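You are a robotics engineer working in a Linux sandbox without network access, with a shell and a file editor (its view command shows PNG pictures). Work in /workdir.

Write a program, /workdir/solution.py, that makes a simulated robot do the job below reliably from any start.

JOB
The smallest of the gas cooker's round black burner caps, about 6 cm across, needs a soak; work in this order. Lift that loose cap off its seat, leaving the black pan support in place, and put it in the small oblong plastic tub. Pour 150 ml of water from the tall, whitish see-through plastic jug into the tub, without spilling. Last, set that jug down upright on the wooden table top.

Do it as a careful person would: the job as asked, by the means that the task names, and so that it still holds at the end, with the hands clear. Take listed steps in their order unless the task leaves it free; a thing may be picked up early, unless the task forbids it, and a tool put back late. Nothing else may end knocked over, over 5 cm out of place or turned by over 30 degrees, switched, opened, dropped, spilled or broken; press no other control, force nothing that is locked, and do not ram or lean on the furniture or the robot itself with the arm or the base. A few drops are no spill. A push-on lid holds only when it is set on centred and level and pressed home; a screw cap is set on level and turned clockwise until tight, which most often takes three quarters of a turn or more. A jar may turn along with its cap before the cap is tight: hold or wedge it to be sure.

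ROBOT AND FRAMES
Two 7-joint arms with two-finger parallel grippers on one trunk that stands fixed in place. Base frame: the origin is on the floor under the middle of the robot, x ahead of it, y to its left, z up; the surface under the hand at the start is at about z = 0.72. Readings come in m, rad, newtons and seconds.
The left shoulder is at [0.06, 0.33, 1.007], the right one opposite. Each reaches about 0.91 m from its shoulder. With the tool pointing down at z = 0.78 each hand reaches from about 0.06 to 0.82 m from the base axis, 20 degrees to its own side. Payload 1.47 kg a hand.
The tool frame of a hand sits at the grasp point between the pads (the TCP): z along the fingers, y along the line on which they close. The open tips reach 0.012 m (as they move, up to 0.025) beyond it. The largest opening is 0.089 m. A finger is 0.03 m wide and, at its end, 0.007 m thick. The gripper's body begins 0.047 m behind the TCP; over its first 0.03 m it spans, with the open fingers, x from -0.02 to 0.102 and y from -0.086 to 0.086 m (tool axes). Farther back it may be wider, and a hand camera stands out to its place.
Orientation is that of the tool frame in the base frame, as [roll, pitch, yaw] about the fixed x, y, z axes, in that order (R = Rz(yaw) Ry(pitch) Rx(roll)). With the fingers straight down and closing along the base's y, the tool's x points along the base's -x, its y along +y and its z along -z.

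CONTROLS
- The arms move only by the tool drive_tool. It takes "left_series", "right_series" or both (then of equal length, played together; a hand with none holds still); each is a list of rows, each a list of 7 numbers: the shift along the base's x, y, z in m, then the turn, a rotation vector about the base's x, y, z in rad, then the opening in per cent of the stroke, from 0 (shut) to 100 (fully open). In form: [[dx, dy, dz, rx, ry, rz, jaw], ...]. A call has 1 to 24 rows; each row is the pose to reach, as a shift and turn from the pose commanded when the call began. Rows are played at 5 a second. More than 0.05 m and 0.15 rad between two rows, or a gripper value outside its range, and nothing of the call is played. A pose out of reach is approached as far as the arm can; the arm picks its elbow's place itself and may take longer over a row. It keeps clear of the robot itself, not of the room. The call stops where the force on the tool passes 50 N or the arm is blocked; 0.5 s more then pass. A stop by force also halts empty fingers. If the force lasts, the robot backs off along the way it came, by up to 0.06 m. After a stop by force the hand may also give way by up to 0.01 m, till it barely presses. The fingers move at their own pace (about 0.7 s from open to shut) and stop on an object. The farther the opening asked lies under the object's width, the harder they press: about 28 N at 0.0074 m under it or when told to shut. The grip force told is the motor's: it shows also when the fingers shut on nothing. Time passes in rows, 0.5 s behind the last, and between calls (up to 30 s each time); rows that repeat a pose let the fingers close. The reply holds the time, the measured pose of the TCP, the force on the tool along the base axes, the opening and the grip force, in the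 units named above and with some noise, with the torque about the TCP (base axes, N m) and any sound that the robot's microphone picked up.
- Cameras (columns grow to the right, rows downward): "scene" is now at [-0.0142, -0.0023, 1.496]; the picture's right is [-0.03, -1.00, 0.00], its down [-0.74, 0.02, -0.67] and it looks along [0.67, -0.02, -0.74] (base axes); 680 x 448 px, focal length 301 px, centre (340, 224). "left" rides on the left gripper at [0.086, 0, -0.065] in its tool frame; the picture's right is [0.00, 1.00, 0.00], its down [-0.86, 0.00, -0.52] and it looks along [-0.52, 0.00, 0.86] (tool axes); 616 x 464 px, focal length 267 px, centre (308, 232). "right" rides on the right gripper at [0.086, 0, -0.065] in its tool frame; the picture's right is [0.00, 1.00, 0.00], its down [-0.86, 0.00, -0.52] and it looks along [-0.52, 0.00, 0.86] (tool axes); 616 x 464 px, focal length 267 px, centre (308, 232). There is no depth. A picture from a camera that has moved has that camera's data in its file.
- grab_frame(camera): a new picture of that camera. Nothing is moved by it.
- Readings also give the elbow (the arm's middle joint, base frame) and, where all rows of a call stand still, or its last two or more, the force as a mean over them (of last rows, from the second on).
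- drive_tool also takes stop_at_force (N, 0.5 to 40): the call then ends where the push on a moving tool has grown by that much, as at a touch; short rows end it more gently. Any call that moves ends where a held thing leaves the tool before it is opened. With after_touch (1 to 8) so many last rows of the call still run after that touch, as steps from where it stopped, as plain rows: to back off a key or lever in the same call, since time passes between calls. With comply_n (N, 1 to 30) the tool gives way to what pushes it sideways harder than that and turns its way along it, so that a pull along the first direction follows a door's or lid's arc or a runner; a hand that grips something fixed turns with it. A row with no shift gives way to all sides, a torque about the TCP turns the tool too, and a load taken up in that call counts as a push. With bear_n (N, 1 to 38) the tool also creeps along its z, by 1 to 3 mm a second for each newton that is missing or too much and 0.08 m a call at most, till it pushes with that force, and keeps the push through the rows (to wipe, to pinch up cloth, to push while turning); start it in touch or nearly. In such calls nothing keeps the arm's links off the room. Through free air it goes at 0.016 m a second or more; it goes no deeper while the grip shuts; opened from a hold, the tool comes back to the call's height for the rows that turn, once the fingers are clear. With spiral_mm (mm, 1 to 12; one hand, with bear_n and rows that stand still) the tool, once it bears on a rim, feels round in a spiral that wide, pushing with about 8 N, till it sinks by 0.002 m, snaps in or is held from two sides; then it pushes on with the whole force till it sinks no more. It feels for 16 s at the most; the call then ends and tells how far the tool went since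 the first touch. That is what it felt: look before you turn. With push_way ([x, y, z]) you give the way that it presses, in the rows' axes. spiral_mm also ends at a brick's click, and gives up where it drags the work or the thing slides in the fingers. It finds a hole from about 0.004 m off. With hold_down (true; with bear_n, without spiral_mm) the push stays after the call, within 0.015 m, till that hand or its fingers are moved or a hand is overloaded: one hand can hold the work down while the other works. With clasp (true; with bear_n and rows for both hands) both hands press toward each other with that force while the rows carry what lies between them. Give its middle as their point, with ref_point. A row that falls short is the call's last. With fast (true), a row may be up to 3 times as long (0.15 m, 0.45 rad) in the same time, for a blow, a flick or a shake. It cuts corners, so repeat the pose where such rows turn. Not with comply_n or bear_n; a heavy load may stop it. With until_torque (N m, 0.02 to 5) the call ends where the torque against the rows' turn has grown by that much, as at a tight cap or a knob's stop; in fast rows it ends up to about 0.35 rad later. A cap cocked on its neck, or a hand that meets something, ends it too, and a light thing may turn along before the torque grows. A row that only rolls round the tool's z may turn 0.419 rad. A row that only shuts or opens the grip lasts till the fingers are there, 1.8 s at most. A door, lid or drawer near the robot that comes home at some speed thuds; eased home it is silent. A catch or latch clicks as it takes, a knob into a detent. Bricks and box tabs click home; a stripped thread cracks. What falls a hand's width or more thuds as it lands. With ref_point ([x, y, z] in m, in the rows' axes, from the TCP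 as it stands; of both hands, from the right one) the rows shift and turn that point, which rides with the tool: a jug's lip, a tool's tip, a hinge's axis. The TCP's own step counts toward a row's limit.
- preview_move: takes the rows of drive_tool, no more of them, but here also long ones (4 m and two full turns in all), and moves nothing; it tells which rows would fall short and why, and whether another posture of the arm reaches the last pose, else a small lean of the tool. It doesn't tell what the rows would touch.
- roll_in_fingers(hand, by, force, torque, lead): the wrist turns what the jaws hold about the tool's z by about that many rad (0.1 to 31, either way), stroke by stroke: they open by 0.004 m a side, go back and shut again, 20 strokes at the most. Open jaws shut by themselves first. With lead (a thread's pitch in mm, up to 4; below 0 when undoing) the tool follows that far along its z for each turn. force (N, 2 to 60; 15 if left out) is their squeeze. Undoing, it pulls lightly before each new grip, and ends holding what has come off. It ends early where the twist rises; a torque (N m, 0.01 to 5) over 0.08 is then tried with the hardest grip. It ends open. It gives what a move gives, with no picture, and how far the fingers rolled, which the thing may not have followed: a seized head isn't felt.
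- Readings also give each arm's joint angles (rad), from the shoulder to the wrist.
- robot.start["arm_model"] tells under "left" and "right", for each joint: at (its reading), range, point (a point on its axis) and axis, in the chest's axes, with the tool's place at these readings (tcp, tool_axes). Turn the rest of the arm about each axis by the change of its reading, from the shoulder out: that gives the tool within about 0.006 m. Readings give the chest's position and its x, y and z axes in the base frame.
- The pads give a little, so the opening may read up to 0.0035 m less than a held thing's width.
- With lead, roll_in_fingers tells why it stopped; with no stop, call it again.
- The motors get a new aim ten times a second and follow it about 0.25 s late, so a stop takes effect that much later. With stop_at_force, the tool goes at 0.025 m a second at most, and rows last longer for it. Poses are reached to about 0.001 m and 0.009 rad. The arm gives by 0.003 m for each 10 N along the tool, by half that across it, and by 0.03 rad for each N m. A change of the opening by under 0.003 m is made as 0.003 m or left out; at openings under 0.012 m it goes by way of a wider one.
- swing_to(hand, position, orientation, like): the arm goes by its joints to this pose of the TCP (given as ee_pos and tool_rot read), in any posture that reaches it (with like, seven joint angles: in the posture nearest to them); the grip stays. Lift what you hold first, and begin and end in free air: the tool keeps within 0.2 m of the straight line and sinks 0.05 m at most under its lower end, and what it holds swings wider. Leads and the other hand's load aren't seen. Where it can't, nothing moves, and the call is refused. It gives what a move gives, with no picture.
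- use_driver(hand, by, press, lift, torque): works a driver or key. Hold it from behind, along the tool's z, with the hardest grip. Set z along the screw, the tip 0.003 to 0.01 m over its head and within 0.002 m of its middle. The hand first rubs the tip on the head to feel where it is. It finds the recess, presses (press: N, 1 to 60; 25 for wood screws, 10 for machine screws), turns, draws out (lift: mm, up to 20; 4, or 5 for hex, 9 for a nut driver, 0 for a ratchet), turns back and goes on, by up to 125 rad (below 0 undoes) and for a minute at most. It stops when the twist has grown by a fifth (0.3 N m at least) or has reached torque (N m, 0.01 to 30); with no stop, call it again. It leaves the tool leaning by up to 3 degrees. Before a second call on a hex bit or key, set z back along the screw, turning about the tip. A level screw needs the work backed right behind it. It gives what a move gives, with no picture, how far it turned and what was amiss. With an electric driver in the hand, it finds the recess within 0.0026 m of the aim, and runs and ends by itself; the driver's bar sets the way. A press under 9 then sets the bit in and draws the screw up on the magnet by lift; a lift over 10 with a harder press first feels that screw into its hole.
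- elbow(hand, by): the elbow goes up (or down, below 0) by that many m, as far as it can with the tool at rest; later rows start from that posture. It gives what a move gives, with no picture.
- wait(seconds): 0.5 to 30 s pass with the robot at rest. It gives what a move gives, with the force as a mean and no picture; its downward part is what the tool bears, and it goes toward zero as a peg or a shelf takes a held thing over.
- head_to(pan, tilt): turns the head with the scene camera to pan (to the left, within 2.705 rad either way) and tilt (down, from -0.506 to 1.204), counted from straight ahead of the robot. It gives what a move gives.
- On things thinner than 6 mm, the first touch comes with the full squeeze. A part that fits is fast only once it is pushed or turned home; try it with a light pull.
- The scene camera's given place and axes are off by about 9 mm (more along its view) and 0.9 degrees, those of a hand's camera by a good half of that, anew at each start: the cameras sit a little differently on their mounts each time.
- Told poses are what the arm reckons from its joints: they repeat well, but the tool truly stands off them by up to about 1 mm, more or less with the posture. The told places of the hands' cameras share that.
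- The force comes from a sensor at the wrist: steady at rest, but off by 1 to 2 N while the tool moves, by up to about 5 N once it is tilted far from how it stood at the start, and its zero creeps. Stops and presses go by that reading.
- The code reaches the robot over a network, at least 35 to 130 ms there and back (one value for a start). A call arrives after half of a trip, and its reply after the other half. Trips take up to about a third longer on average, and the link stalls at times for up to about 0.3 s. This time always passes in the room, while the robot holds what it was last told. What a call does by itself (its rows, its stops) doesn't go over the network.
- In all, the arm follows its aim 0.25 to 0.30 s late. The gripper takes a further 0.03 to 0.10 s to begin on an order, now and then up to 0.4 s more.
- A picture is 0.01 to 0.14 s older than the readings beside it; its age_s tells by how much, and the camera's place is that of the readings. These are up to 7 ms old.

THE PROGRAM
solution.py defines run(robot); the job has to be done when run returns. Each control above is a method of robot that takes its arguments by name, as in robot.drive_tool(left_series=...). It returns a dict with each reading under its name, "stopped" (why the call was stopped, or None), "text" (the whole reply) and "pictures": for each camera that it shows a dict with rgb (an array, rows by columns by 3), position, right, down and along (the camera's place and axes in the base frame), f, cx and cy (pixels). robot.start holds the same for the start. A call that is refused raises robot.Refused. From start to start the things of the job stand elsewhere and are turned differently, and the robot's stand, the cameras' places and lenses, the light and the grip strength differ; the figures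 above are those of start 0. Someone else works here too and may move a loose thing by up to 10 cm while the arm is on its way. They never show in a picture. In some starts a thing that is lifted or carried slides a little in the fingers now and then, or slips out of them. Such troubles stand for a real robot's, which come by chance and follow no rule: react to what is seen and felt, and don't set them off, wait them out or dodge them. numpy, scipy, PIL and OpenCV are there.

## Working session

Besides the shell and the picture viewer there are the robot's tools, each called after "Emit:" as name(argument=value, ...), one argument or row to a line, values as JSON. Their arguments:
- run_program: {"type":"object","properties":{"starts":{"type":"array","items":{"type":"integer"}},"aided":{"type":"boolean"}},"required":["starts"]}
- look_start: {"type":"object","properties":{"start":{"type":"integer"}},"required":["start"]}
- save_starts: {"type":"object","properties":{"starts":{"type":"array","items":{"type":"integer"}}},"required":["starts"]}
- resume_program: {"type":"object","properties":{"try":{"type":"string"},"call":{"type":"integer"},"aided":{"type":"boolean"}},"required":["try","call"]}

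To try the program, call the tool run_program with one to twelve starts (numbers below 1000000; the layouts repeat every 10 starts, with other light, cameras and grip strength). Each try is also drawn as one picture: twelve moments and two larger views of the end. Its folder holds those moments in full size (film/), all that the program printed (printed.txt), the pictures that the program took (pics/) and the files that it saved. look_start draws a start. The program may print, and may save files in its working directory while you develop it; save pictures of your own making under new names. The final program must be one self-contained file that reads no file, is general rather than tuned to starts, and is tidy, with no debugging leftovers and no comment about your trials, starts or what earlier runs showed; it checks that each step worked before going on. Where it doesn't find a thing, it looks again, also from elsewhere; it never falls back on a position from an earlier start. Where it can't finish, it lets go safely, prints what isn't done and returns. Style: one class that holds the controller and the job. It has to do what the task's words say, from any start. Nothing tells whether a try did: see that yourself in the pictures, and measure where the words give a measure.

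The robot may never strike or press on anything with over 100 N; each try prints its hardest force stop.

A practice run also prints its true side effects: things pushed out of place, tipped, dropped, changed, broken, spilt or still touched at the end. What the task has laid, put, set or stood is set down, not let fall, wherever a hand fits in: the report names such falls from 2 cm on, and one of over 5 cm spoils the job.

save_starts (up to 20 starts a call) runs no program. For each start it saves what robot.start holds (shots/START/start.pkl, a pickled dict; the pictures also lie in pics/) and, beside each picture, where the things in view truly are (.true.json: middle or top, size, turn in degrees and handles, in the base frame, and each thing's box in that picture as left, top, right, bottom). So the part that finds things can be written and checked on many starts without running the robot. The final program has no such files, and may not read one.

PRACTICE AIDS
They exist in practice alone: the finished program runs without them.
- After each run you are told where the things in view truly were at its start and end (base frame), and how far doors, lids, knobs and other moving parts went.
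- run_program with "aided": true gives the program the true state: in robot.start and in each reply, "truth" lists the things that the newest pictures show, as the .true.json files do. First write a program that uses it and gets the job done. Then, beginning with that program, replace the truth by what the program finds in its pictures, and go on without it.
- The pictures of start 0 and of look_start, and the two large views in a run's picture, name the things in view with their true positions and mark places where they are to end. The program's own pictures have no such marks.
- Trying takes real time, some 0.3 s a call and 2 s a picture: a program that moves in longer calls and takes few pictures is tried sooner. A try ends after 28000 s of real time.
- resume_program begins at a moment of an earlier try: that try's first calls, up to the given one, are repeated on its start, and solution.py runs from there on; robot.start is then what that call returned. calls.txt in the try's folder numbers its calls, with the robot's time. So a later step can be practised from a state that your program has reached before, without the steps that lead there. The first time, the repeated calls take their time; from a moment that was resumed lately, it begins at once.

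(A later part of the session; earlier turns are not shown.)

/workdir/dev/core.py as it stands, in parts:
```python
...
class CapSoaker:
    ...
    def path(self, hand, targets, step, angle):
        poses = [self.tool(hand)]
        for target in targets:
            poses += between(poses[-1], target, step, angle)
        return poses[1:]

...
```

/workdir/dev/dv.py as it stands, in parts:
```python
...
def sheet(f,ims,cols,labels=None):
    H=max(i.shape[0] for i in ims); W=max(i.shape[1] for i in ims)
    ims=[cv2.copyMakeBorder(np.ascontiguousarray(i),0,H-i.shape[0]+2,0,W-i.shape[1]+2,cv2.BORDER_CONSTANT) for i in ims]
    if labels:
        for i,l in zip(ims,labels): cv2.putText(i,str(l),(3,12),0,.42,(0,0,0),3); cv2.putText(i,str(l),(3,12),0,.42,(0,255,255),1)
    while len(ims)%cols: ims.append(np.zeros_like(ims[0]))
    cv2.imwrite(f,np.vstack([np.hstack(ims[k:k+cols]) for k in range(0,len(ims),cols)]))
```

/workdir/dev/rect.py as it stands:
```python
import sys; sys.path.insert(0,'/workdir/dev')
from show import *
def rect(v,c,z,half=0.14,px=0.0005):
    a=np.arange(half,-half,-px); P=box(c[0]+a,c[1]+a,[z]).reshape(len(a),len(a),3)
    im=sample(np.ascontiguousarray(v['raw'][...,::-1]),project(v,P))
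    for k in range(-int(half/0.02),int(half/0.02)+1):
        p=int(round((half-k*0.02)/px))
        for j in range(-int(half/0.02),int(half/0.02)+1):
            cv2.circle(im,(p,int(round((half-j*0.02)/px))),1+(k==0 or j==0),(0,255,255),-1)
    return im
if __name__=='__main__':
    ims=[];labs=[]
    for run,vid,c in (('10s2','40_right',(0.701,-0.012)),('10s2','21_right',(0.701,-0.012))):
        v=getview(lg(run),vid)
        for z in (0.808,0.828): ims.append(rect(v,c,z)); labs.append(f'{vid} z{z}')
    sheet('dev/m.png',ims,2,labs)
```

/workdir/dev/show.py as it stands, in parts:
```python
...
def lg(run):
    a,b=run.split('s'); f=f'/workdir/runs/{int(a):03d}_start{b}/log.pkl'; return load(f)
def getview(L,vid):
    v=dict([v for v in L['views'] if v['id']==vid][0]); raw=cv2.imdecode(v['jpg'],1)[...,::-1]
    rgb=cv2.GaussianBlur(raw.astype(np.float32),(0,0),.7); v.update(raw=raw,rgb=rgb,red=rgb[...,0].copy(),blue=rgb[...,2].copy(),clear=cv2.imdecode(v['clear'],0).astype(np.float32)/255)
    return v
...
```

```bash
cd /workdir && python3 - <<'EOF'
import sys; sys.path.insert(0,'/workdir/dev')
from rect import *
ims=[];labs=[]
v=getview(lg('9s6'),'21_right'); c=(0.751,-0.062)
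for z in (0.826,0.845): ims.append(rect(v,c,z,0.16,0.0006)); labs.append(f'9s6 21 z{z}')
L=lg('9s6'); print([x['id'] for x in L['views']])
v=getview(L,'49_scene') if 0 else getview(L,[x['id'] for x in L['views'] if x['camera']=='scene'][-1])
ims.append(rect(v,c,0.826,0.16,0.0006)); labs.append('scene end')
v=getview(lg('11s18'),'70_right'); im=np.ascontiguousarray(v['raw'][...,::-1]); ims.append(im[:,40:574]); labs.append('11s18 70')
sheet('dev/m.png',ims,2,labs)
EOF
```

```text
['0_left', '0_right', '5_left', '9_right', '10_scene', '11_left', '12_right', '13_scene', '14_scene', '15_right', '16_scene', '17_scene', '18_scene', '21_right', '23_right', '30_scene', '31_right', '32_scene', '33_scene', '35_left', '37_left', '39_left', '46_left', '53_scene', '54_right', '63_scene', '64_right', '65_scene', '66_scene', '67_right', '70_left', '71_scene', '72_right', '75_left', '76_left', '78_left', '79_scene', '80_right', '85_left', '86_left', '88_left', '89_scene', '90_right', '95_left', '96_left', '100_scene', '101_right', '102_left', '114_left', '115_scene']
```

View /workdir/dev/m.png

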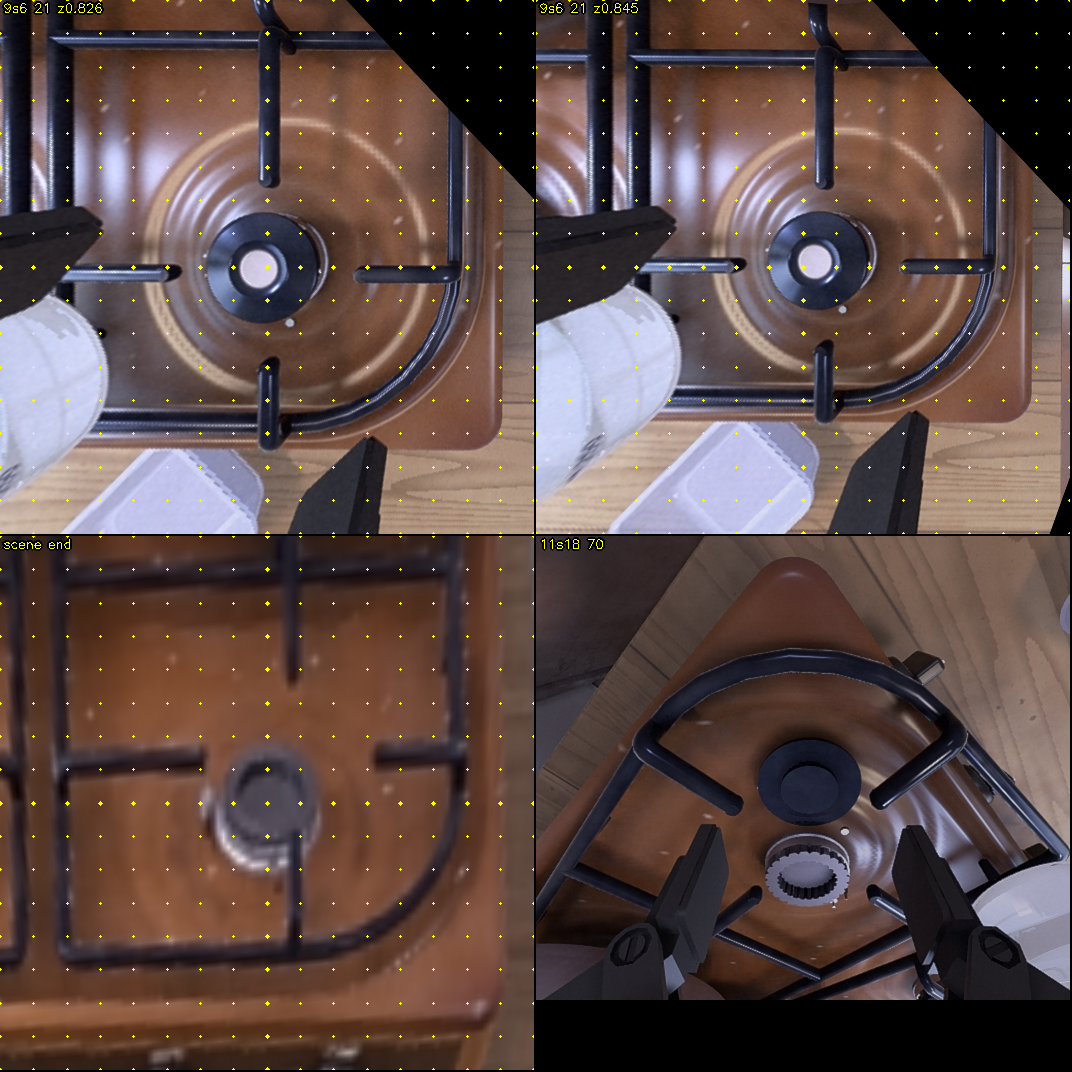

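```bash
cd /workdir && wc -l dev/core.py dev/core_v009.py dev/tail.py && sed -n 1,420p dev/core.py
```

```text
  1131 dev/core.py
  1039 dev/core_v009.py
   154 dev/tail.py
  2324 total
"""Puts the cooker's smallest burner cap in the tub, pours 150 ml on it and stands the jug on the table.

Things are located by fitting their known shapes to the edges in the pictures. The water is measured
by its line inside the jug, before and after each pour; the wrist's force sensor is the cross-check.
Lengths are in m, angles in rad, volumes in ml, and poses are 4 x 4 matrices in the base frame.
"""
from contextlib import suppress

import cv2
import numpy as np
from scipy.spatial.transform import Rotation

UP = np.array([0.0, 0.0, 1.0])


# ---------------------------------------------------------------------------------------- geometry

def wrap(angle, period=2 * np.pi):
    return (angle + period / 2) % period - period / 2


def turn(vector):
    return Rotation.from_rotvec(np.array(vector, float)).as_matrix()


def turn_of(axes):
    return Rotation.from_matrix(axes).as_rotvec()


def pose(place=(0, 0, 0), axes=np.eye(3)):
    m = np.eye(4)
    m[:3, :3], m[:3, 3] = axes, place
    return m


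def upright(place, yaw=0.0, tilt=0.0):
    """The pose of a thing that faces along yaw and is tipped forward by tilt."""
    return pose(place, turn([0, 0, yaw]) @ turn([0, tilt, 0]))


def yaw_of(m):
    return float(np.arctan2(-m[0, 1], m[1, 1]))


def tilt_of(m):
    return float(np.arctan2(-m[2, 0], m[2, 2]))


def raised(m, by):
    return pose(by * UP) @ m


def at_height(m, z):
    return raised(m, z - m[2, 3])


def apart(a, b):
    """The level distance between two poses."""
    return float(np.linalg.norm(a[:2, 3] - b[:2, 3]))


def moved(m, points):
    return np.asarray(points, float) @ m[:3, :3].T + m[:3, 3]


def between(a, b, step, angle):
    """Poses that lead from a to b in steps no longer than those given."""
    shift, spin = b[:3, 3] - a[:3, 3], turn_of(b[:3, :3] @ a[:3, :3].T)
    n = int(max(np.linalg.norm(shift) / step, np.linalg.norm(spin) / angle)) + 1
    return [pose(a[:3, 3] + shift * k / n, turn(spin * k / n) @ a[:3, :3]) for k in range(1, n + 1)]


def ring(radius, z, n=48):
    a = np.linspace(0, 2 * np.pi, n, endpoint=False)
    return np.c_[radius * np.cos(a), radius * np.sin(a), np.full(n, z)]


def box(xs, ys, zs):
    return np.stack(np.meshgrid(xs, ys, zs, indexing="ij"), -1).reshape(-1, 3).astype(float)


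def grid(reach, step):
    return box(*(np.arange(-round(r / step), round(r / step) + 1) * step for r in reach))


def oblong(half_x, half_y, corner, z):
    arc = ring(corner, z, 24)
    return arc + np.sign(arc + [1e-9, 1e-9, 0]) * [half_x - corner, half_y - corner, 0]


# ------------------------------------------------------------------------------------------ shapes
# A shape is a list of convex parts, the colour channel in which it stands out, and whether it is
# lighter (1) or darker (-1) than its surroundings. Its origin is the middle of its underside.

JUG_TAPER = 0.0436


def jug_radius(z):
    return 0.05255 + JUG_TAPER * z


def jug_parts():
    """Body, spout (along x) and the handle, which is open at its lower end."""
    body = np.vstack([ring(0.0495, 0.002, 72)] + [ring(jug_radius(z), z, 72) for z in (0.006, 0.212)])
    spout = np.vstack([box([0.081], [-0.002, 0.002], [0.212]), box([0.046], [-0.041, 0.041], [0.212]),
                       [[0.0605, 0, 0.186]]])
    outer = [(-0.1049, 0.0528), (-0.1087, 0.168), (-0.1067, 0.1785), (-0.101, 0.187), (-0.0925, 0.1925),
             (-0.0824, 0.1948), (-0.058, 0.1948)]
    inner = [(-0.0945, 0.0528), (-0.0982, 0.168), (-0.097, 0.174), (-0.0935, 0.1795), (-0.0885, 0.183),
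             (-0.0824, 0.1845), (-0.058, 0.1845)]
    cuts = [np.vstack([box([x], [-0.00875, 0.00875], [z]) for x, z in pair]) for pair in zip(outer, inner)]
    return [body, spout] + [np.vstack(pair) for pair in zip(cuts, cuts[1:])]


def finger_advance(opening):
    """How much farther the fingers reach than when they are wide open."""
    return float(np.sqrt(0.055 ** 2 - (opening / 2 - 0.009) ** 2) - 0.042)


def finger_boxes(opening, sizes):
    """Boxes on both fingers in the tool frame, each given by half width, span from the pad, span in z."""
    return [box([-x, x], side * (opening / 2 + np.array(ys)), np.array(zs) + finger_advance(opening))
            for side in (-1, 1) for x, ys, zs in sizes]


FINGER = [(0.01355, (0, 0.0009), (-0.026, 0.0115)), (0.016, (0.0009, 0.00715), (-0.028, 0.0108)),
          (0.00765, (0.0009, 0.0143), (-0.028, 0.0018))]
FINGER_WITH_LINKS = [(0.0175, (-0.001, 0.0105), (-0.05, 0.0135)), (0.017, (0, 0.019), (-0.06, -0.025)),
                     (0.013, (0.005, 0.058), (-0.07, -0.046))]
HAND_OUTLINE = np.vstack([oblong(0.04, 0.086, 0.02, 0), box([0.07, 0.105], [-0.025, 0.025], [0])])

CAP_RADIUS, TUB_HEIGHT = 0.0322, 0.042
CAP = dict(parts=[np.vstack([ring(CAP_RADIUS, 0.002), ring(CAP_RADIUS - 0.001, 0.008), ring(0.017, 0.011)])],
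           name="cap", channel="red", polarity=-1)
TUB = dict(parts=[np.vstack([oblong(0.0606, 0.088, 0.0236, TUB_HEIGHT), oblong(0.0606, 0.088, 0.0236, 0.040),
                             oblong(0.045, 0.071, 0.0166, 0.001)])], name="tub", channel="blue", polarity=1)
PRONGS = [moved(upright(0, k * np.pi / 2), box([0.05, 0.112], [-0.0055, 0.0055], [-0.004, 0.006])) for k in range(4)]
GAP = pose([0.068, 0, -0.019])      # where a cap lies on the hob between two prongs, from the burner's seat
JUG = dict(parts=jug_parts(), name="jug", channel="blue", polarity=1)
JUG_BODY = dict(JUG, parts=JUG["parts"][:1])
JUG_SKIN = np.vstack([ring(jug_radius(z), z, 24) for z in np.linspace(0, 0.212, 22)] + JUG["parts"][1:])
JUG_LIP = np.array([0.081, 0.0, 0.212])
JUG_CREST = (0.0567, 0.190)         # x and z of the ridge that the water crosses into the spout
HANDLE_GRIP = pose([-0.102, 0.008, 0.153], np.array([[0, -1, 0], [0, 0, -1], [1, 0, 0]]))


def water(tilt, x, z):
    """What the tipped jug holds when the surface passes through its point (x, 0, z)."""
    layers = np.arange(0.0031, 0.212, 0.0002)
    radius = jug_radius(layers) - 0.002
    edge = np.clip((x + (layers - z) / np.tan(max(tilt, 0.005))) / radius, -1, 1)
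    return float((radius ** 2 * (np.arccos(edge) - edge * np.sqrt(1 - edge ** 2))).sum() * 0.0002 * 1e6)


TILTS = np.radians(np.arange(5.0, 90.0, 0.5))
CAPACITIES = np.array([water(tilt, *JUG_CREST) for tilt in TILTS])


def capacity(tilt):
    return float(np.interp(tilt, TILTS, CAPACITIES))


def brim_tilt(volume):
    """The tilt at which this much water is about to run out."""
    return float(np.interp(-volume, -CAPACITIES, TILTS))


# ------------------------------------------------------------------------------------------ vision

def camera_pose(picture):
    axes = np.column_stack([picture[k] for k in ("right", "down", "along")])
    return pose(picture["position"], Rotation.from_matrix(axes).as_matrix())


def project(view, points):
    q = (np.asarray(points, float) - view["pose"][:3, 3]) @ view["pose"][:3, :3]
    return q[..., :2] / np.maximum(q[..., 2:], 1e-3) * view["f"] + view["centre"]


def sample(image, uv):
    """The picture at the pixels uv, an array of rows by columns by 2; zero outside it."""
    return cv2.remap(image, np.clip(uv, -9, 9999).astype(np.float32), None, cv2.INTER_LINEAR)


def paint(view, image, points, value):
    """Fills what the hull of the points covers in the picture."""
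    if ((points - view["pose"][:3, 3]) @ view["pose"][:3, 2]).max() > 0:
        hull = cv2.convexHull(np.clip(project(view, points), -5000, 5000).astype(np.int32))
        cv2.fillConvexPoly(image, hull, value)


def outline(view, shape, at, spacing):
    """Points on the silhouette of a shape, in its own frame, and their outward normals in the picture."""
    hulls = []
    for part in shape["parts"]:
        uv = project(view, moved(at, part))
        order = cv2.convexHull(uv.astype(np.float32), returnPoints=False)[:, 0]
        hulls.append((part[order], uv[order], np.roll(uv[order], -1, 0) - uv[order]))
    points, normals = [], []
    for k, (corners, _, sides) in enumerate(hulls):
        length = np.linalg.norm(sides, axis=1) + 1e-9
        ends = np.cumsum(length)
        along = np.linspace(0, ends[-1], int(min(ends[-1] / spacing, 1200)) + 4, endpoint=False)
        i = np.searchsorted(ends, along, side="right")
        share = ((along - ends[i]) / length[i] + 1)[:, None]
        p = corners[i] * (1 - share) + corners[(i + 1) % len(corners)] * share
        n = sides[i, ::-1] * [1, -1] / length[i, None]
        beyond = project(view, moved(at, p)) + n
        bare = np.ones(len(p), bool)
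        for _, uv, edges in hulls[:k] + hulls[k + 1:]:
            out = edges[:, ::-1] * [1, -1]
            bare &= (beyond @ out.T > (uv * out).sum(1)).any(1)
        points.append(p[bare])
        normals.append(n[bare])
    return np.vstack(points), np.vstack(normals)


def contrast(view, shape, at, shifts, gap):
    """For each shift of a shape: how well its outline parts light from dark, from -1 to 1."""
    pixels = max(1.5, gap * view["f"] / np.linalg.norm(at[:3, 3] - view["pose"][:3, 3]))
    p, n = outline(view, shape, at, 1.5 * pixels)
    uv = project(view, moved(at, p) + shifts[:, None])
    image = view[shape["channel"]]
    step = (sample(image, uv - pixels * n) - sample(image, uv + pixels * n)) * shape["polarity"]
    return (np.clip(step / 40, -1, 1) * sample(view["clear"], uv)).mean(1)


def search(views, shape, guesses, reach, step):
    """The pose with the best contrast on a grid round the guesses, the nearer of equals, and that contrast."""
    for shifts, gap in ((grid(reach, step), 0.7 * step), (grid(np.minimum(reach, step), step / 3), 0.35 * step)):
        scores = np.array([np.mean([contrast(view, shape, at, shifts, gap) for view in views], 0) for at in guesses])
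        i, k = np.unravel_index(np.argmax(scores - 0.2 * np.linalg.norm(shifts, axis=1)), scores.shape)
        guesses = [pose(shifts[k]) @ guesses[i]]
    return guesses[0], float(scores[i, k])


def find_edges(image, uv, normals, reach, polarity):
    """The offset along each normal to the best edge within reach, and that edge's strength."""
    steps = np.arange(-reach - 1.0, reach + 1.01, 0.5)
    line = uv[:, None] + steps[:, None] * normals[:, None]
    tangent = (normals[:, ::-1] * [1, -1])[:, None]
    profile = sum(sample(image, line + k * tangent) for k in (-1.5, 0, 1.5)) / 3
    slope = (profile[:, :-2] - profile[:, 2:]) * polarity
    peak = (slope[:, 1:-1] >= slope[:, :-2]) & (slope[:, 1:-1] >= slope[:, 2:])
    merit = np.sqrt(np.maximum(slope[:, 1:-1], 0)) * peak * np.exp(-0.5 * (steps[2:-2] / reach) ** 2)
    k = merit.argmax(1) + 1
    a, b, c = (slope[np.arange(len(uv)), k + d] for d in (-1, 0, 1))
    fine = np.clip(0.5 * (a - c) / np.minimum(a - 2 * b + c, -1e-6), -0.5, 0.5)
    return steps[k + 1] + 0.5 * fine, np.where(merit.max(1) > 0, b, 0)


def fit(views, shape, guess, spread, pivot=(0, 0, 0), reach=8.0):
    """Moves a shape until its outline lies on edges. Gives its pose and the share that does.

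    spread tells how far the guess may be off, along and about the shape's axes through the pivot.
    """
    def placed(x):
        axes = turn(x[3:] * spread[3:])
        return guess @ pose(x[:3] * spread[:3] + pivot - axes @ pivot, axes)

    x = np.zeros(6)
    for pixels in np.maximum(np.round(np.geomspace(reach, 1.5, 8)), 2):
        at, nudged = placed(x), [placed(x + 0.01 * e) for e in np.eye(6)]
        found, shown = [], 0.0
        for view in views:
            p, n = outline(view, shape, at, 3.0)
            uv = project(view, moved(at, p))
            seen = sample(view["clear"], uv[None])[0] > 0.99
            shown = max(shown, seen.mean())
            if seen.sum() > 10:
                p, n, uv = p[seen], n[seen], uv[seen]
                rates = [((project(view, moved(m, p)) - uv) * n).sum(1) * 100 for m in nudged]
                found.append(np.c_[(*find_edges(view[shape["channel"]], uv, n, pixels, shape["polarity"]), *rates)])
        if not found:
            return guess, 0.0
        found = np.vstack(found)
        offset, strength, rate = found[:, 0], found[:, 1], found[:, 2:]
        trust = np.clip((strength - 1.5) / 6, 0, 1) / (0.5 * pixels) ** 2
        step = np.zeros(6)
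        for scale in (1.0, 0.6, 0.4, 0.3, 0.3):
            weight = trust / (1 + ((offset - rate @ step) / (scale * pixels)) ** 2) ** 2
            step = np.linalg.solve(rate.T @ (rate * weight[:, None]) + np.eye(6), rate.T @ (weight * offset) - x)
        x += step
    on_edge = (np.abs(offset - rate @ step) < 1.0) & (strength > 3)
    return placed(x), float(on_edge.mean() * min(shown / 0.25, 1))


def best_fit(views, shape, guesses, *arguments, **options):
    return max((fit(views, shape, guess, *arguments, **options) for guess in guesses), key=lambda result: result[1])


def water_in_view(view, jug, least, most):
    """The water in the jug, within the limits, by the thin dark line where it meets the far wall; or None."""
    levels, inset, up = np.arange(-0.02, 0.16, 0.0002)[:, None], 0.0043, jug[2, :3]
    away = (jug[:3, 3] - view["pose"][:3, 3]) @ jug[:3, :3]
    angles = np.arctan2(away[1], away[0]) + np.linspace(-0.7, 1.4, 81)
    slope = -(up[0] * np.cos(angles) + up[1] * np.sin(angles)) / up[2]
    z = (levels + (jug_radius(0) - inset) * slope) / (1 - JUG_TAPER * slope)
    radius = jug_radius(z) - inset
    uv = project(view, moved(jug, np.stack([radius * np.cos(angles), radius * np.sin(angles), z], -1)))
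    grey = view["rgb"].mean(2)
    strip = sample(grey, uv)
    wall = cv2.erode(np.float32(grey > 0.8 * np.percentile(strip, 80)), np.ones((9, 9), np.uint8), borderValue=0)
    clear = (cv2.erode(sample(wall, uv), np.ones((21, 1), np.uint8)) > 0.99) & (z > 0.005)
    dip = cv2.GaussianBlur(strip, (1, 41), 8) - cv2.GaussianBlur(strip, (1, 11), 2)
    score = (np.clip(dip, -1, 3) * clear).sum(1) / np.maximum(clear.sum(1), 30)
    volumes = np.array([water(np.arccos(up[2]), 0.0, level) for level in levels[:, 0]])
    score[(volumes < least) | (volumes > most)] = 0
    return float(volumes[score.argmax()]) if score.max() > 0.45 else None


def prong_yaw(view, cap):
    """The direction, within an eighth of a turn, of the pan support's four prongs round a burner."""
    rings = np.stack([ring(r, 0.003, 120) for r in np.linspace(0.052, 0.072, 5)]) + cap[:3, 3]
    uv = project(view, rings)
    red = sample(view["red"], uv)
    dark = np.maximum(1 - red / (np.median(red) + 1), 0) * sample(view["clear"], uv)
    return float(np.angle((dark * np.exp(4j * np.linspace(0, 2 * np.pi, 120, endpoint=False))).sum()) / 4)


# ----------------------------------------------------------------------------------------- the job

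TABLE = 0.72                        # nominal heights, from which the searches set out
SEAT, PAN_SUPPORT, HOB = TABLE + 0.105, TABLE + 0.111, TABLE + 0.08
HEAD = (0.1, 0.92)                  # pan and tilt that show the whole worktop
WORKTOP = np.array([0.5, 0.15, 0.0])
CELL = 0.005
CELLS = box(np.arange(0.1, 0.8, CELL), np.arange(-0.6, 0.9, CELL), [TABLE]).reshape(140, 300, 3)

HANDS = ("left", "right")
SHOULDER = {"left": np.array([0.06, 0.33, 1.007]), "right": np.array([0.06, -0.33, 1.007])}
REACH_DOWN = 0.705                  # from the shoulder, with the tool pointing straight down
ALL_ROUND = np.radians(np.arange(-180, 180, 10))
FINGERS_DOWN = np.diag([1.0, -1.0, -1.0])
ASIDE = upright([0.46, 0.50, 0.87], 0.2, 0.15)  # where the jug waits while the right hand works near it
PARK = {"left": ASIDE @ HANDLE_GRIP, "right": pose([0.36, -0.36, 1.03], turn([0, 0, -np.pi / 2]) @ FINGERS_DOWN)}
PARK_POSTURE = {"left": [0.95, -1.1, -1.7, 2.05, 0.35, 1.6, -1.7], "right": [-0.3, -0.6, 0.15, 2.4, 0.1, 1.35, 1.35]}
OPEN, ROUND_CAP, CLOSE_TO_CAP, ROUND_HANDLE, SHUT = 100.0, 92.0, 83.0, 35.0, 0.0
STROKE = 0.0889

WANTED = 150.0
CARRY_TILT, READ_TILT = np.radians([8.0, 35.0])
FLOW_TIME = 2.7                     # s in which the water above the crest falls to 1 / e
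EMPTY_JUG = 175.0                   # its weight in ml of water


class CapSoaker:
    """The controller and the job."""

    def __init__(self, robot):
        self.robot = robot
        self.state = robot.start
        self.troubles = (RuntimeError, robot.Refused)
        self.jaw = {"left": OPEN, "right": OPEN}
        pictures = robot.start["pictures"]
        self.told_mount = {hand: np.linalg.inv(self.tool(hand)) @ camera_pose(pictures[hand]) for hand in HANDS}
        self.mount = dict(self.told_mount, scene=np.eye(4))
        self.brightest = {hand: self.view(hand, pictures[hand])["red"] for hand in HANDS}
        self.tub = self.jug = self.cap = None
        self.burner = None          # the cap's seat, facing along a prong of the pan support
        self.room_map = None        # over the table's cells: the distance to what is not bare wood
        self.cap_hand = None        # the hand that holds the cap
        self.jug_in_hand = None     # the jug's pose in the left tool's frame while it is held
        self.volume = None          # what the jug held at the last reading
        self.expected = None        # what it should hold now, by the flow law
        self.line_seen = False      # whether the volume rests on the water's line, not on weight alone
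        self.tare = None            # what the wrist bears besides the water during a reading
        self.poured = 0.0
        self.crest_error = 0.0      # rad by which the jug pours later than its shape suggests

    def run(self):
        steps = [("looking over the table", self.survey),
                 ("putting the cap in the tub", self.cap_into_tub),
                 ("pouring 150 ml into the tub", self.pour),
                 ("standing the jug on the table", self.finish)]
        for k, (name, step) in enumerate(steps):
            if not self.attempt(name, step):
                for release in (self.put_cap_down, self.stand_jug, self.clear_view):
                    self.attempt("letting go", release, tries=3)
                print("Not done: " + "; ".join(name for name, _ in steps[k:]) + ".")
                return
        print(f"Done: the cap soaks in {self.poured:.0f} ml and the jug stands on the table.")

    def attempt(self, name, step, tries=8):
        """Runs a step until it works. Each step begins by looking at how things stand."""
        for _ in range(tries):
            try:
                step()
                return True
            except self.troubles as trouble:
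                print(f"Trouble in {name}: {trouble}")
        return False

    # ------------------------------------------------------------------------------------ moving

    def call(self, control, **arguments):
        self.state = getattr(self.robot, control)(**arguments)
        return self.state

    def tool(self, hand):
        axes = Rotation.from_euler("xyz", self.state[hand + "_tool_rot"]).as_matrix()
        return pose(self.state[hand + "_ee_pos"], axes)

    def opening(self, hand):
        return float(np.clip(self.state[hand + "_opening"], 0, STROKE))

    def load(self):
        """The weight on the left hand at rest, in ml of water, including the sensor's offset."""
        return -self.call("wait", seconds=1.5)["left_mean force"][2] * 1000 / 9.81

    def rows(self, hand, start, poses):
        return [[*map(float, m[:3, 3] - start[:3, 3]), *map(float, turn_of(m[:3, :3] @ start[:3, :3].T)),
                 self.jaw[hand]] for m in poses]

    def play(self, hand, poses, **options):
        """Drives through poses, one a row. Gives the reason if the arm was stopped."""
        start = self.tool(hand)
        size = int(np.ceil(len(poses) / np.ceil(len(poses) / 18)))
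        for k in range(0, len(poses), size):
            part = poses[k:k + size]
```

```bash
cd /workdir && sed -n 420,800p dev/core.py
```

```text
            part = poses[k:k + size]
            if self.call("drive_tool", **{hand + "_series": self.rows(hand, start, part)}, **options)["stopped"]:
                return self.state["stopped"]
            start = part[-1]
        return None

    def path(self, hand, targets, step, angle):
        poses = [self.tool(hand)]
        for target in targets:
            poses += between(poses[-1], target, step, angle)
        return poses[1:]

    def move(self, hand, *targets, step=0.04, angle=0.13):
        """Goes through free air by way of the targets, and checks that the last one was reached."""
        for _ in range(2):
            stopped = self.play(hand, self.path(hand, targets, step, angle) + [targets[-1]])
            if stopped:
                raise RuntimeError(f"the {hand} arm was stopped: {stopped}")
            miss = np.linalg.inv(self.tool(hand)) @ targets[-1]
            if np.linalg.norm(miss[:3, 3]) < 0.006 and np.linalg.norm(turn_of(miss[:3, :3])) < 0.04:
                return
            targets = targets[-1:]
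        raise RuntimeError(f"the {hand} hand fell short of its aim")

    def feel(self, hand, target, step=0.002, force=2.5):
        """Creeps toward a pose and tells whether something was touched on the way."""
        return self.play(hand, self.path(hand, [target], step, 0.02), stop_at_force=force) is not None

    def grip(self, hand, jaw):
        self.jaw[hand] = jaw
        self.call("drive_tool", **{hand + "_series": [[0, 0, 0, 0, 0, 0, jaw]]})

    def roll_toward(self, hand, target):
        """Rolls the tool in place to face like the target, the way round that its last joint allows."""
        here = self.tool(hand)
        spin = Rotation.from_matrix(here[:3, :3].T @ target[:3, :3]).as_quat()
        joint = self.state[hand + "_joint angles"][6] * (1 if hand == "right" else -1)
        joint += wrap(self.bearing(hand, target) - self.bearing(hand, here))
        angle = wrap(2 * np.arctan2(spin[2], spin[3]))
        if abs(joint + angle) > 3.2:
            angle -= np.copysign(2 * np.pi, joint + angle)
        while abs(angle) > 0.3:
            part, here = np.clip(angle, -2.8, 2.8), self.tool(hand)
            stopped = self.play(hand, between(here, here @ pose(axes=turn([0, 0, part])), 1.0, 0.36))
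            if stopped:
                raise RuntimeError(f"the {hand} wrist was stopped: {stopped}")
            angle -= part

    def reaches(self, hand, *targets):
        """Asks the arm whether it can go through these poses from where it is."""
        poses = self.path(hand, targets, 1.0, 1.0)
        reply = self.robot.preview_move(**{hand + "_series": self.rows(hand, self.tool(hand), poses)})
        return "fall short" not in reply["text"]

    @staticmethod
    def bearing(hand, at):
        x, y, _ = at[:3, 3] - SHOULDER[hand]
        return float(np.arctan2(y, x))

    @staticmethod
    def stretch(hand, at):
        return apart(at, pose(SHOULDER[hand]))

    def from_above(self, hand, place, yaw):
        """The tool pose that points down at a place, leaning outward as little as the reach demands."""
        at = pose(place)
        lean = np.clip((self.stretch(hand, at) - REACH_DOWN) / 0.25, 0, 0.4)
        bearing = self.bearing(hand, at)
        leaning = turn(lean * np.array([np.sin(bearing), -np.cos(bearing), 0]))
        return pose(place, leaning @ turn([0, 0, yaw]) @ FINGERS_DOWN)

    def park(self, hand):
        """Takes an empty hand to where it hides nothing and its camera overlooks the table."""
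        here, goal = self.tool(hand), PARK[hand]
        if np.allclose(here, goal, atol=0.02) and self.jaw[hand] == OPEN:
            return
        if here[2, 2] < -0.8:
            up = at_height(here, max(here[2, 3], SEAT + 0.07))
            back = pose([min(0.42 - up[0, 3], 0), 0, 0]) @ up
            self.move(hand, up, back, pose([*goal[:2, 3], max(here[2, 3], goal[2, 3])], here[:3, :3]))
        else:
            self.move(hand, here @ pose([0, 0, -0.07]), goal)
        self.grip(hand, OPEN)
        orientation = Rotation.from_matrix(goal[:3, :3]).as_euler("xyz")
        self.call("swing_to", hand=hand, position=goal[:3, 3].tolist(), orientation=orientation.tolist(),
                  like=PARK_POSTURE[hand])

    # ----------------------------------------------------------------------------------- looking

    def view(self, camera, picture):
        rgb = cv2.GaussianBlur(np.asarray(picture["rgb"], np.float32), (0, 0), 0.7)
        clear = np.zeros(rgb.shape[:2], np.float32)
        clear[4:-4, 4:-4] = 1
        carrier = camera_pose(picture) if camera == "scene" else self.tool(camera)
        return dict(pose=carrier @ self.mount[camera], f=picture["f"],
                    centre=np.array([picture["cx"], picture["cy"]]) - 0.5,
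                    rgb=rgb, red=rgb[..., 0].copy(), blue=rgb[..., 2].copy(), clear=clear)

    def picture(self, camera):
        return self.robot.grab_frame(camera=camera)["pictures"][camera]

    def look(self, camera):
        """A new view, in which the robot's own parts and what it holds are marked as hiding what lies behind."""
        view, hiding = self.view(camera, self.picture(camera)), []
        ball = np.vstack([ring(0.06, 0, 12), ring(0.04, 0.045, 6), ring(0.04, -0.045, 6)])
        for hand in HANDS:
            tool = self.tool(hand)
            if hand == camera:
                parts = finger_boxes(self.opening(hand), FINGER_WITH_LINKS) + [box([0, 0.03], [-0.09, 0.09], [-0.047])]
            else:
                parts = [box([-0.02, 0.03], [-0.07, 0.07], [-0.09, 0.01])]
                joints = [SHOULDER[hand], self.state[hand + "_elbow"], *moved(tool, [[0, 0, -0.27], [0, 0, -0.09]])]
                hiding += [np.vstack([ball + a, ball + b]) for a, b in zip(joints, joints[1:])]
            hiding += [moved(tool, part) for part in parts + [ring(0.038, 0.011)] * (hand == self.cap_hand)]
        for points in hiding:
            paint(view, view["clear"], points, 0)
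        return view

    def calibrate(self, hand):
        """Finds how a hand's camera sits on its mount from where it sees the open fingers.

        The brightest pixels of all its pictures so far show the fingers against a light background.
        """
        fingers = dict(parts=finger_boxes(self.opening(hand), FINGER), channel="red", polarity=-1)
        view, told = self.view(hand, self.picture(hand)), self.told_mount[hand]
        self.brightest[hand] = np.maximum(self.brightest[hand], view["red"])
        view.update(pose=told, red=self.brightest[hand])
        guesses = [search([view], fingers, [pose(z * UP)], [0.014, 0.012, 0.004], 0.002)[0]
                   for z in np.linspace(-0.018, 0.018, 7)]
        spread = np.array([0.004] * 3 + [0.006] * 3)
        seen, share = best_fit([view], fingers, guesses, spread, told[:3, 3])
        if share < 0.5:
            self.move(hand, pose([0.04, 0, 0.03]) @ self.tool(hand) @ pose(axes=turn([0, 0, 0.4])))
            self.brightest[hand] = np.maximum(self.brightest[hand], self.view(hand, self.picture(hand))["red"])
            raise RuntimeError(f"the {hand} camera does not show the fingers clearly")
        self.mount[hand] = np.linalg.inv(seen) @ told

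    def survey(self):
        """Clears the view, calibrates the cameras, and finds the tub, the bare table and the jug."""
        self.call("head_to", pan=HEAD[0], tilt=HEAD[1])
        for hand in HANDS:
            self.park(hand)
            self.calibrate(hand)
        self.mount["scene"] = np.eye(4)
        scene, rough = self.sight_tub(TABLE)
        self.tub = self.refine_tub([self.look("left"), self.look("right")], rough, 0.04)
        if self.tub is None:
            raise RuntimeError("the hand cameras do not see the tub")
        offset = (self.tub[:3, 3] - rough[:3, 3]) @ scene["pose"][:3, :3]
        self.mount["scene"] = pose(offset)
        scene["pose"] = scene["pose"] @ self.mount["scene"]
        self.map_table(scene)
        self.cap = self.jug = self.sight_jug()

    def sight(self, shape, guesses, reach):
        """Looks for a shape round the guesses with the scene camera, turning the head if need be."""
        for pan, tilt in ((None, None), (0.45, 0.85), (-0.25, 0.85), HEAD):
            if pan is not None:
                self.call("head_to", pan=pan, tilt=tilt)
            view, best, merit = self.look("scene"), None, 0.5
            for guess in guesses:
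                near, score = search([view], shape, [guess], [*reach, 0], 0.008 if shape is CAP else 0.012)
                found, share = fit([view], shape, near, np.array([0.01, 0.01, 1e-4, 1e-4, 1e-4, 0.15]), reach=4)
                if score * share > merit:
                    best, merit = found, score * share
            if best is not None:
                return view, best
        raise RuntimeError(f"the scene camera does not show the {shape['name']}")

    def sight_tub(self, height):
        return self.sight(TUB, [upright(WORKTOP + height * UP, k * np.pi / 12) for k in range(12)], (0.33, 0.55))

    def refine_tub(self, views, guess, reach):
        """The tub's pose from a search round a guess, or None."""
        turned = [upright(guess[:3, 3], yaw_of(guess) + k * np.pi / 12) for k in range(-2, 3)]
        near = [search([view], TUB, turned, [reach, reach, 0], 0.01)[0] for view in views]
        tub, share = best_fit(views, TUB, near + [guess], np.array([0.01, 0.01, 0.0005, 1e-4, 1e-4, 0.15]), reach=10)
        return tub if share > 0.5 else None

    def find_tub(self):
        """Looks for the tub anew and tells whether it still stands where it stood."""
        views = [self.look(camera) for camera in ("scene", self.cap_hand or "right")]
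        if self.jug_in_hand is not None:
            for view in views:
                paint(view, view["clear"], moved(self.held_jug(), JUG["parts"][0]), 0)
        tub = self.refine_tub(views, self.tub, 0.13)
        if tub is None:
            tub = self.sight_tub(self.tub[2, 3])[1]
        still = apart(tub, self.tub) < 0.015 and abs(wrap(yaw_of(tub) - yaw_of(self.tub), np.pi)) < 0.12
        seen_from_near = apart(views[1]["pose"], tub) < 0.15
        if seen_from_near or not still:
            self.tub = tub
        return still

    def sight_jug(self):
        """The standing jug's rough pose. Its handle is taken to face the robot until a hand looks."""
        guesses = [pose(WORKTOP + z * UP) for z in (PAN_SUPPORT, self.tub[2, 3])]
        return self.sight(JUG_BODY, guesses, (0.33, 0.55))[1]

    def follow_jug(self):
        """Looks for the standing jug anew. While an arm hides it, the place where it was last seen holds."""
        if self.jug_in_hand is None:
            with suppress(RuntimeError):
                self.jug = self.sight_jug()

    def sight_cap(self):
        """The cap's rough pose, on the cooker or on the table, from a search round where it was last."""
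        view, cap = self.sight(CAP, [at_height(self.cap, z) for z in (SEAT, self.tub[2, 3])], (0.25, 0.25))
        eye = view["pose"][:3, 3]
        ray = (cap[:3, 3] - eye) / (cap[2, 3] - eye[2])
        on_table, on_cooker = (eye + ray * (z - eye[2]) for z in (self.tub[2, 3], SEAT))
        return pose(on_table if self.room(on_table[None]) > 0.01 else on_cooker)

    def map_table(self, scene):
        """Marks the cells that have the colour of the wood in front of the robot, and those under the tub."""
        uv = project(scene, CELLS)
        colour = np.log(sample(cv2.medianBlur(scene["rgb"], 5), uv) + 8)
        clear = sample(scene["clear"], uv) > 0.5
        distance = np.linalg.norm(CELLS[..., :2] - self.tub[:2, 3], axis=-1)
        in_front = (np.abs(CELLS - [0.38, 0.15, TABLE]) < [0.12, 0.3, 1]).all(-1)
        tint = colour - np.median(colour[clear & in_front & (distance > 0.11)], 0)
        red, green, blue = np.moveaxis(tint, -1, 0)
        wood = clear & (np.abs(red - green) < 0.09) & (np.abs(blue - green) < 0.16) & (green > -0.6)
        under_tub = np.zeros_like(scene["clear"])
        paint(scene, under_tub, moved(self.tub, TUB["parts"][0] * [1.25, 1.2, 1]), 1)
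        wood = cv2.medianBlur((wood | (sample(under_tub, uv) > 0.5)).astype(np.uint8), 5)
        wood[[0, -1]] = wood[:, [0, -1]] = 0
        wood = cv2.morphologyEx(wood, cv2.MORPH_OPEN, np.ones((9, 9), np.uint8))
        regions = cv2.connectedComponents(wood, connectivity=4)[1]
        table = regions == regions.flat[distance.argmin()]
        self.room_map = cv2.distanceTransform(table.astype(np.uint8), cv2.DIST_L2, 5) * CELL

    def room(self, points):
        """The least distance from any of the points, seen from above, to what is not bare table."""
        return float(sample(self.room_map, (points[None, :, 1::-1] - CELLS[0, 0, 1::-1]) / CELL).min())

    def bare_spot(self, near, radius):
        """The place on the table nearest to a wish with so much room, away from the job's loose things."""
        room = self.room_map
        for thing, margin, gone in ((self.tub, 0.11, False), (self.jug, 0.18, self.jug_in_hand is not None),
                                    (self.cap, 0.15, self.cap_hand is not None or apart(self.cap, self.tub) < 0.06)):
            if not gone:
                room = np.minimum(room, np.linalg.norm(CELLS[..., :2] - thing[:2, 3], axis=-1) - margin)
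        cost = np.linalg.norm(CELLS[..., :2] - near, axis=-1) + 20 * np.maximum(radius - room, 0)
        cell = np.unravel_index(cost.argmin(), cost.shape)
        if room[cell] < 0.7 * radius:
            raise RuntimeError("there is no free place on the table")
        return np.array([*CELLS[cell][:2], self.tub[2, 3]])

    # ----------------------------------------------------------------------------------- the cap

    def cap_into_tub(self):
        for _ in range(3):
            if self.cap_hand and not self.holds_cap():
                self.cap, self.cap_hand = pose(self.tool(self.cap_hand)[:3, 3]), None
            if self.cap_hand is None:
                self.clear_view()
                self.find_tub()
                if self.cap_in_tub():
                    return
                self.take_cap(self.sight_cap())
            self.deliver_cap()
        raise RuntimeError("the cap is not in the tub")

    def clear_view(self):
        self.park("right")
        if self.jug_in_hand is None:
            self.park("left")

    def holds_cap(self):
        return abs(self.opening(self.cap_hand) - 2 * CAP_RADIUS) < 0.008

    def cap_in_tub(self):
        """Whether the scene camera shows the cap on the tub's floor."""
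        view = self.look("scene")
        cap, score = search([view], CAP, [raised(self.tub, 0.003)], [0.06, 0.06, 0], 0.006)
        x, y, _ = moved(np.linalg.inv(self.tub), cap[:3, 3])
        return score > 0.6 and abs(x) < 0.03 and abs(y) < 0.055

    def clear_jug_from(self, hand, poses, margin=0.025):
        """Lifts the jug aside, if the right hand would pass too near it on its way through the poses."""
        if hand == "right" and self.jug_in_hand is None:
            way = [m for a, b in zip(poses, poses[1:]) for m in between(a, b, 0.02, 0.3)]
            points = np.vstack([moved(m, HAND_OUTLINE) for m in way])[:, :2]
            body, handle = moved(self.jug, [[0, 0, 0], [-0.1, 0, 0]])[:, :2]
            if min(np.linalg.norm(points - body, axis=1).min() - 0.062,
                   np.linalg.norm(points - handle, axis=1).min() - 0.03) < margin:
                self.take_jug()
        if self.jug_in_hand is not None and apart(self.held_jug(), ASIDE) > 0.02:
            self.carry_jug(ASIDE)

    def take_cap(self, cap):
        """Finds the cap from near, wherever it lies, grips it by its rim and lifts it clear of the cooker."""
        self.cap, hand = cap, "right"
        if self.stretch("right", cap) > REACH_DOWN + 0.08 or (
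                self.stretch("right", self.tub) > REACH_DOWN and self.stretch("left", cap) < REACH_DOWN - 0.03
                and self.on_table(cap)):
            hand = "left"
            self.stand_jug()
            self.move(hand, self.from_above(hand, PARK[hand][:3, 3], -np.pi / 2))
        self.approach_cap(hand)
        for _ in range(6):
            before = self.cap
            self.hover(hand, self.grasp_pose(hand))
            self.refine_cap(self.look(hand), 0.04)
            if apart(self.cap, before) > 0.006:
                continue
            if not self.between_prongs() or apart(self.cap, self.gap()) < 0.005:
                break
            self.slide_cap(hand)
        self.close_on_cap(hand)
        if self.on_table(self.cap):
            self.move(hand, at_height(self.tool(hand), self.carry_height(True)), step=0.015)
        else:
            self.leave_cooker(hand)

    def on_table(self, cap):
        return cap[2, 3] < HOB - 0.02

    def between_prongs(self):
        return not self.on_table(self.cap) and self.burner is not None and 0.03 < apart(self.cap, self.burner) < 0.095

    def gap(self):
        """The middle of the gap between two prongs that is nearest to the cap, facing away from the burner."""
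        x, y, _ = np.sign(moved(np.linalg.inv(self.burner), self.cap[:3, 3]))
        return self.burner @ upright(0, np.arctan2(y, x)) @ GAP

    def grasp_pose(self, hand):
        """The tool pose at the cap's underside in which the fingers have most room."""
        place, yaw = self.cap[:3, 3], -np.pi / 4
        if self.on_table(self.cap):
            yaw = self.roomy_yaw(hand, self.cap, ALL_ROUND, [self.tub_in_way(yaw) for yaw in ALL_ROUND])
        elif self.burner is not None:
            off_seat, gap = apart(self.cap, self.burner), self.gap()
            yaw = yaw + yaw_of(self.burner) if off_seat < 0.008 else yaw_of(gap) + np.pi / 2 * (off_seat < 0.03)
            yaw = yaw % np.pi - np.pi
            place = place + 0.005 * gap[:3, 0] * self.between_prongs()
        return self.from_above(hand, place, yaw)

    def tub_in_way(self, yaw):
        """How far the tub reaches into the room that the fingers need beside the cap."""
        fingers = moved(upright(self.cap[:3, 3], yaw), box([-0.016, 0, 0.016], [-0.056, -0.04, 0.04, 0.056], [0]))
        beyond = np.abs(moved(np.linalg.inv(self.tub), fingers)[:, :2]) - TUB["parts"][0].max(0)[:2]
        return 5 * max(0.01 - beyond.max(1).min(), 0)

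    def approach_cap(self, hand):
        """Brings the hand over the cap from the robot's side and takes a first look."""
        over = raised(self.grasp_pose(hand), 0.07)
        first_look = pose([-0.015, -0.04 if hand == "right" else 0.02, 0.04]) @ over
        gate = pose([min(over[0, 3], 0.40), first_look[1, 3], SEAT + 0.13], over[:3, :3])
        self.follow_jug()
        self.clear_jug_from(hand, [gate, first_look, over])
        self.roll_toward(hand, over)
        self.move(hand, gate, first_look)
        view = self.look(hand)
        self.refine_cap(view, 0.11)
        if self.burner is None and not self.on_table(self.cap):
            self.burner = upright(self.cap[:3, 3], prong_yaw(view, self.cap))

    def refine_cap(self, view, reach):
        """Fits the cap in a hand camera's view. Off its seat it may lie lower, and aslant."""
        for prong in PRONGS * (self.burner is not None):
            paint(view, view["clear"], moved(self.burner, prong), 0)
        if self.on_table(self.cap):
            heights, slant = self.tub[2, 3] + np.array([0.0]), 0.01
        else:
            heights, slant = SEAT + np.array([-0.019, -0.01, 0, 0.008]), 0.01 if self.burner is None else 0.1
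        near = [search([view], CAP, [at_height(self.cap, z)], [reach, reach, 0], 0.005)[0] for z in heights]
        cap, share = best_fit([view], CAP, near + [self.cap], np.array([0.01] * 3 + [slant, slant, 1e-4]), reach=10)
        if share < 0.5:
            raise RuntimeError("the hand camera does not show the cap")
        self.cap = pose(cap[:3, 3])

    def hover(self, hand, grasp):
        self.clear_jug_from(hand, [self.tool(hand), grasp], 0.012)
        self.roll_toward(hand, grasp)
        self.jaw[hand] = CLOSE_TO_CAP if self.between_prongs() else ROUND_CAP
        self.move(hand, at_height(grasp, grasp[2, 3] + 0.06 if self.on_table(self.cap) else SEAT + 0.06))

    def slide_cap(self, hand):
        """Slides a cap that lies among the prongs to the middle of their gap, with the shut fingertips on it."""
```

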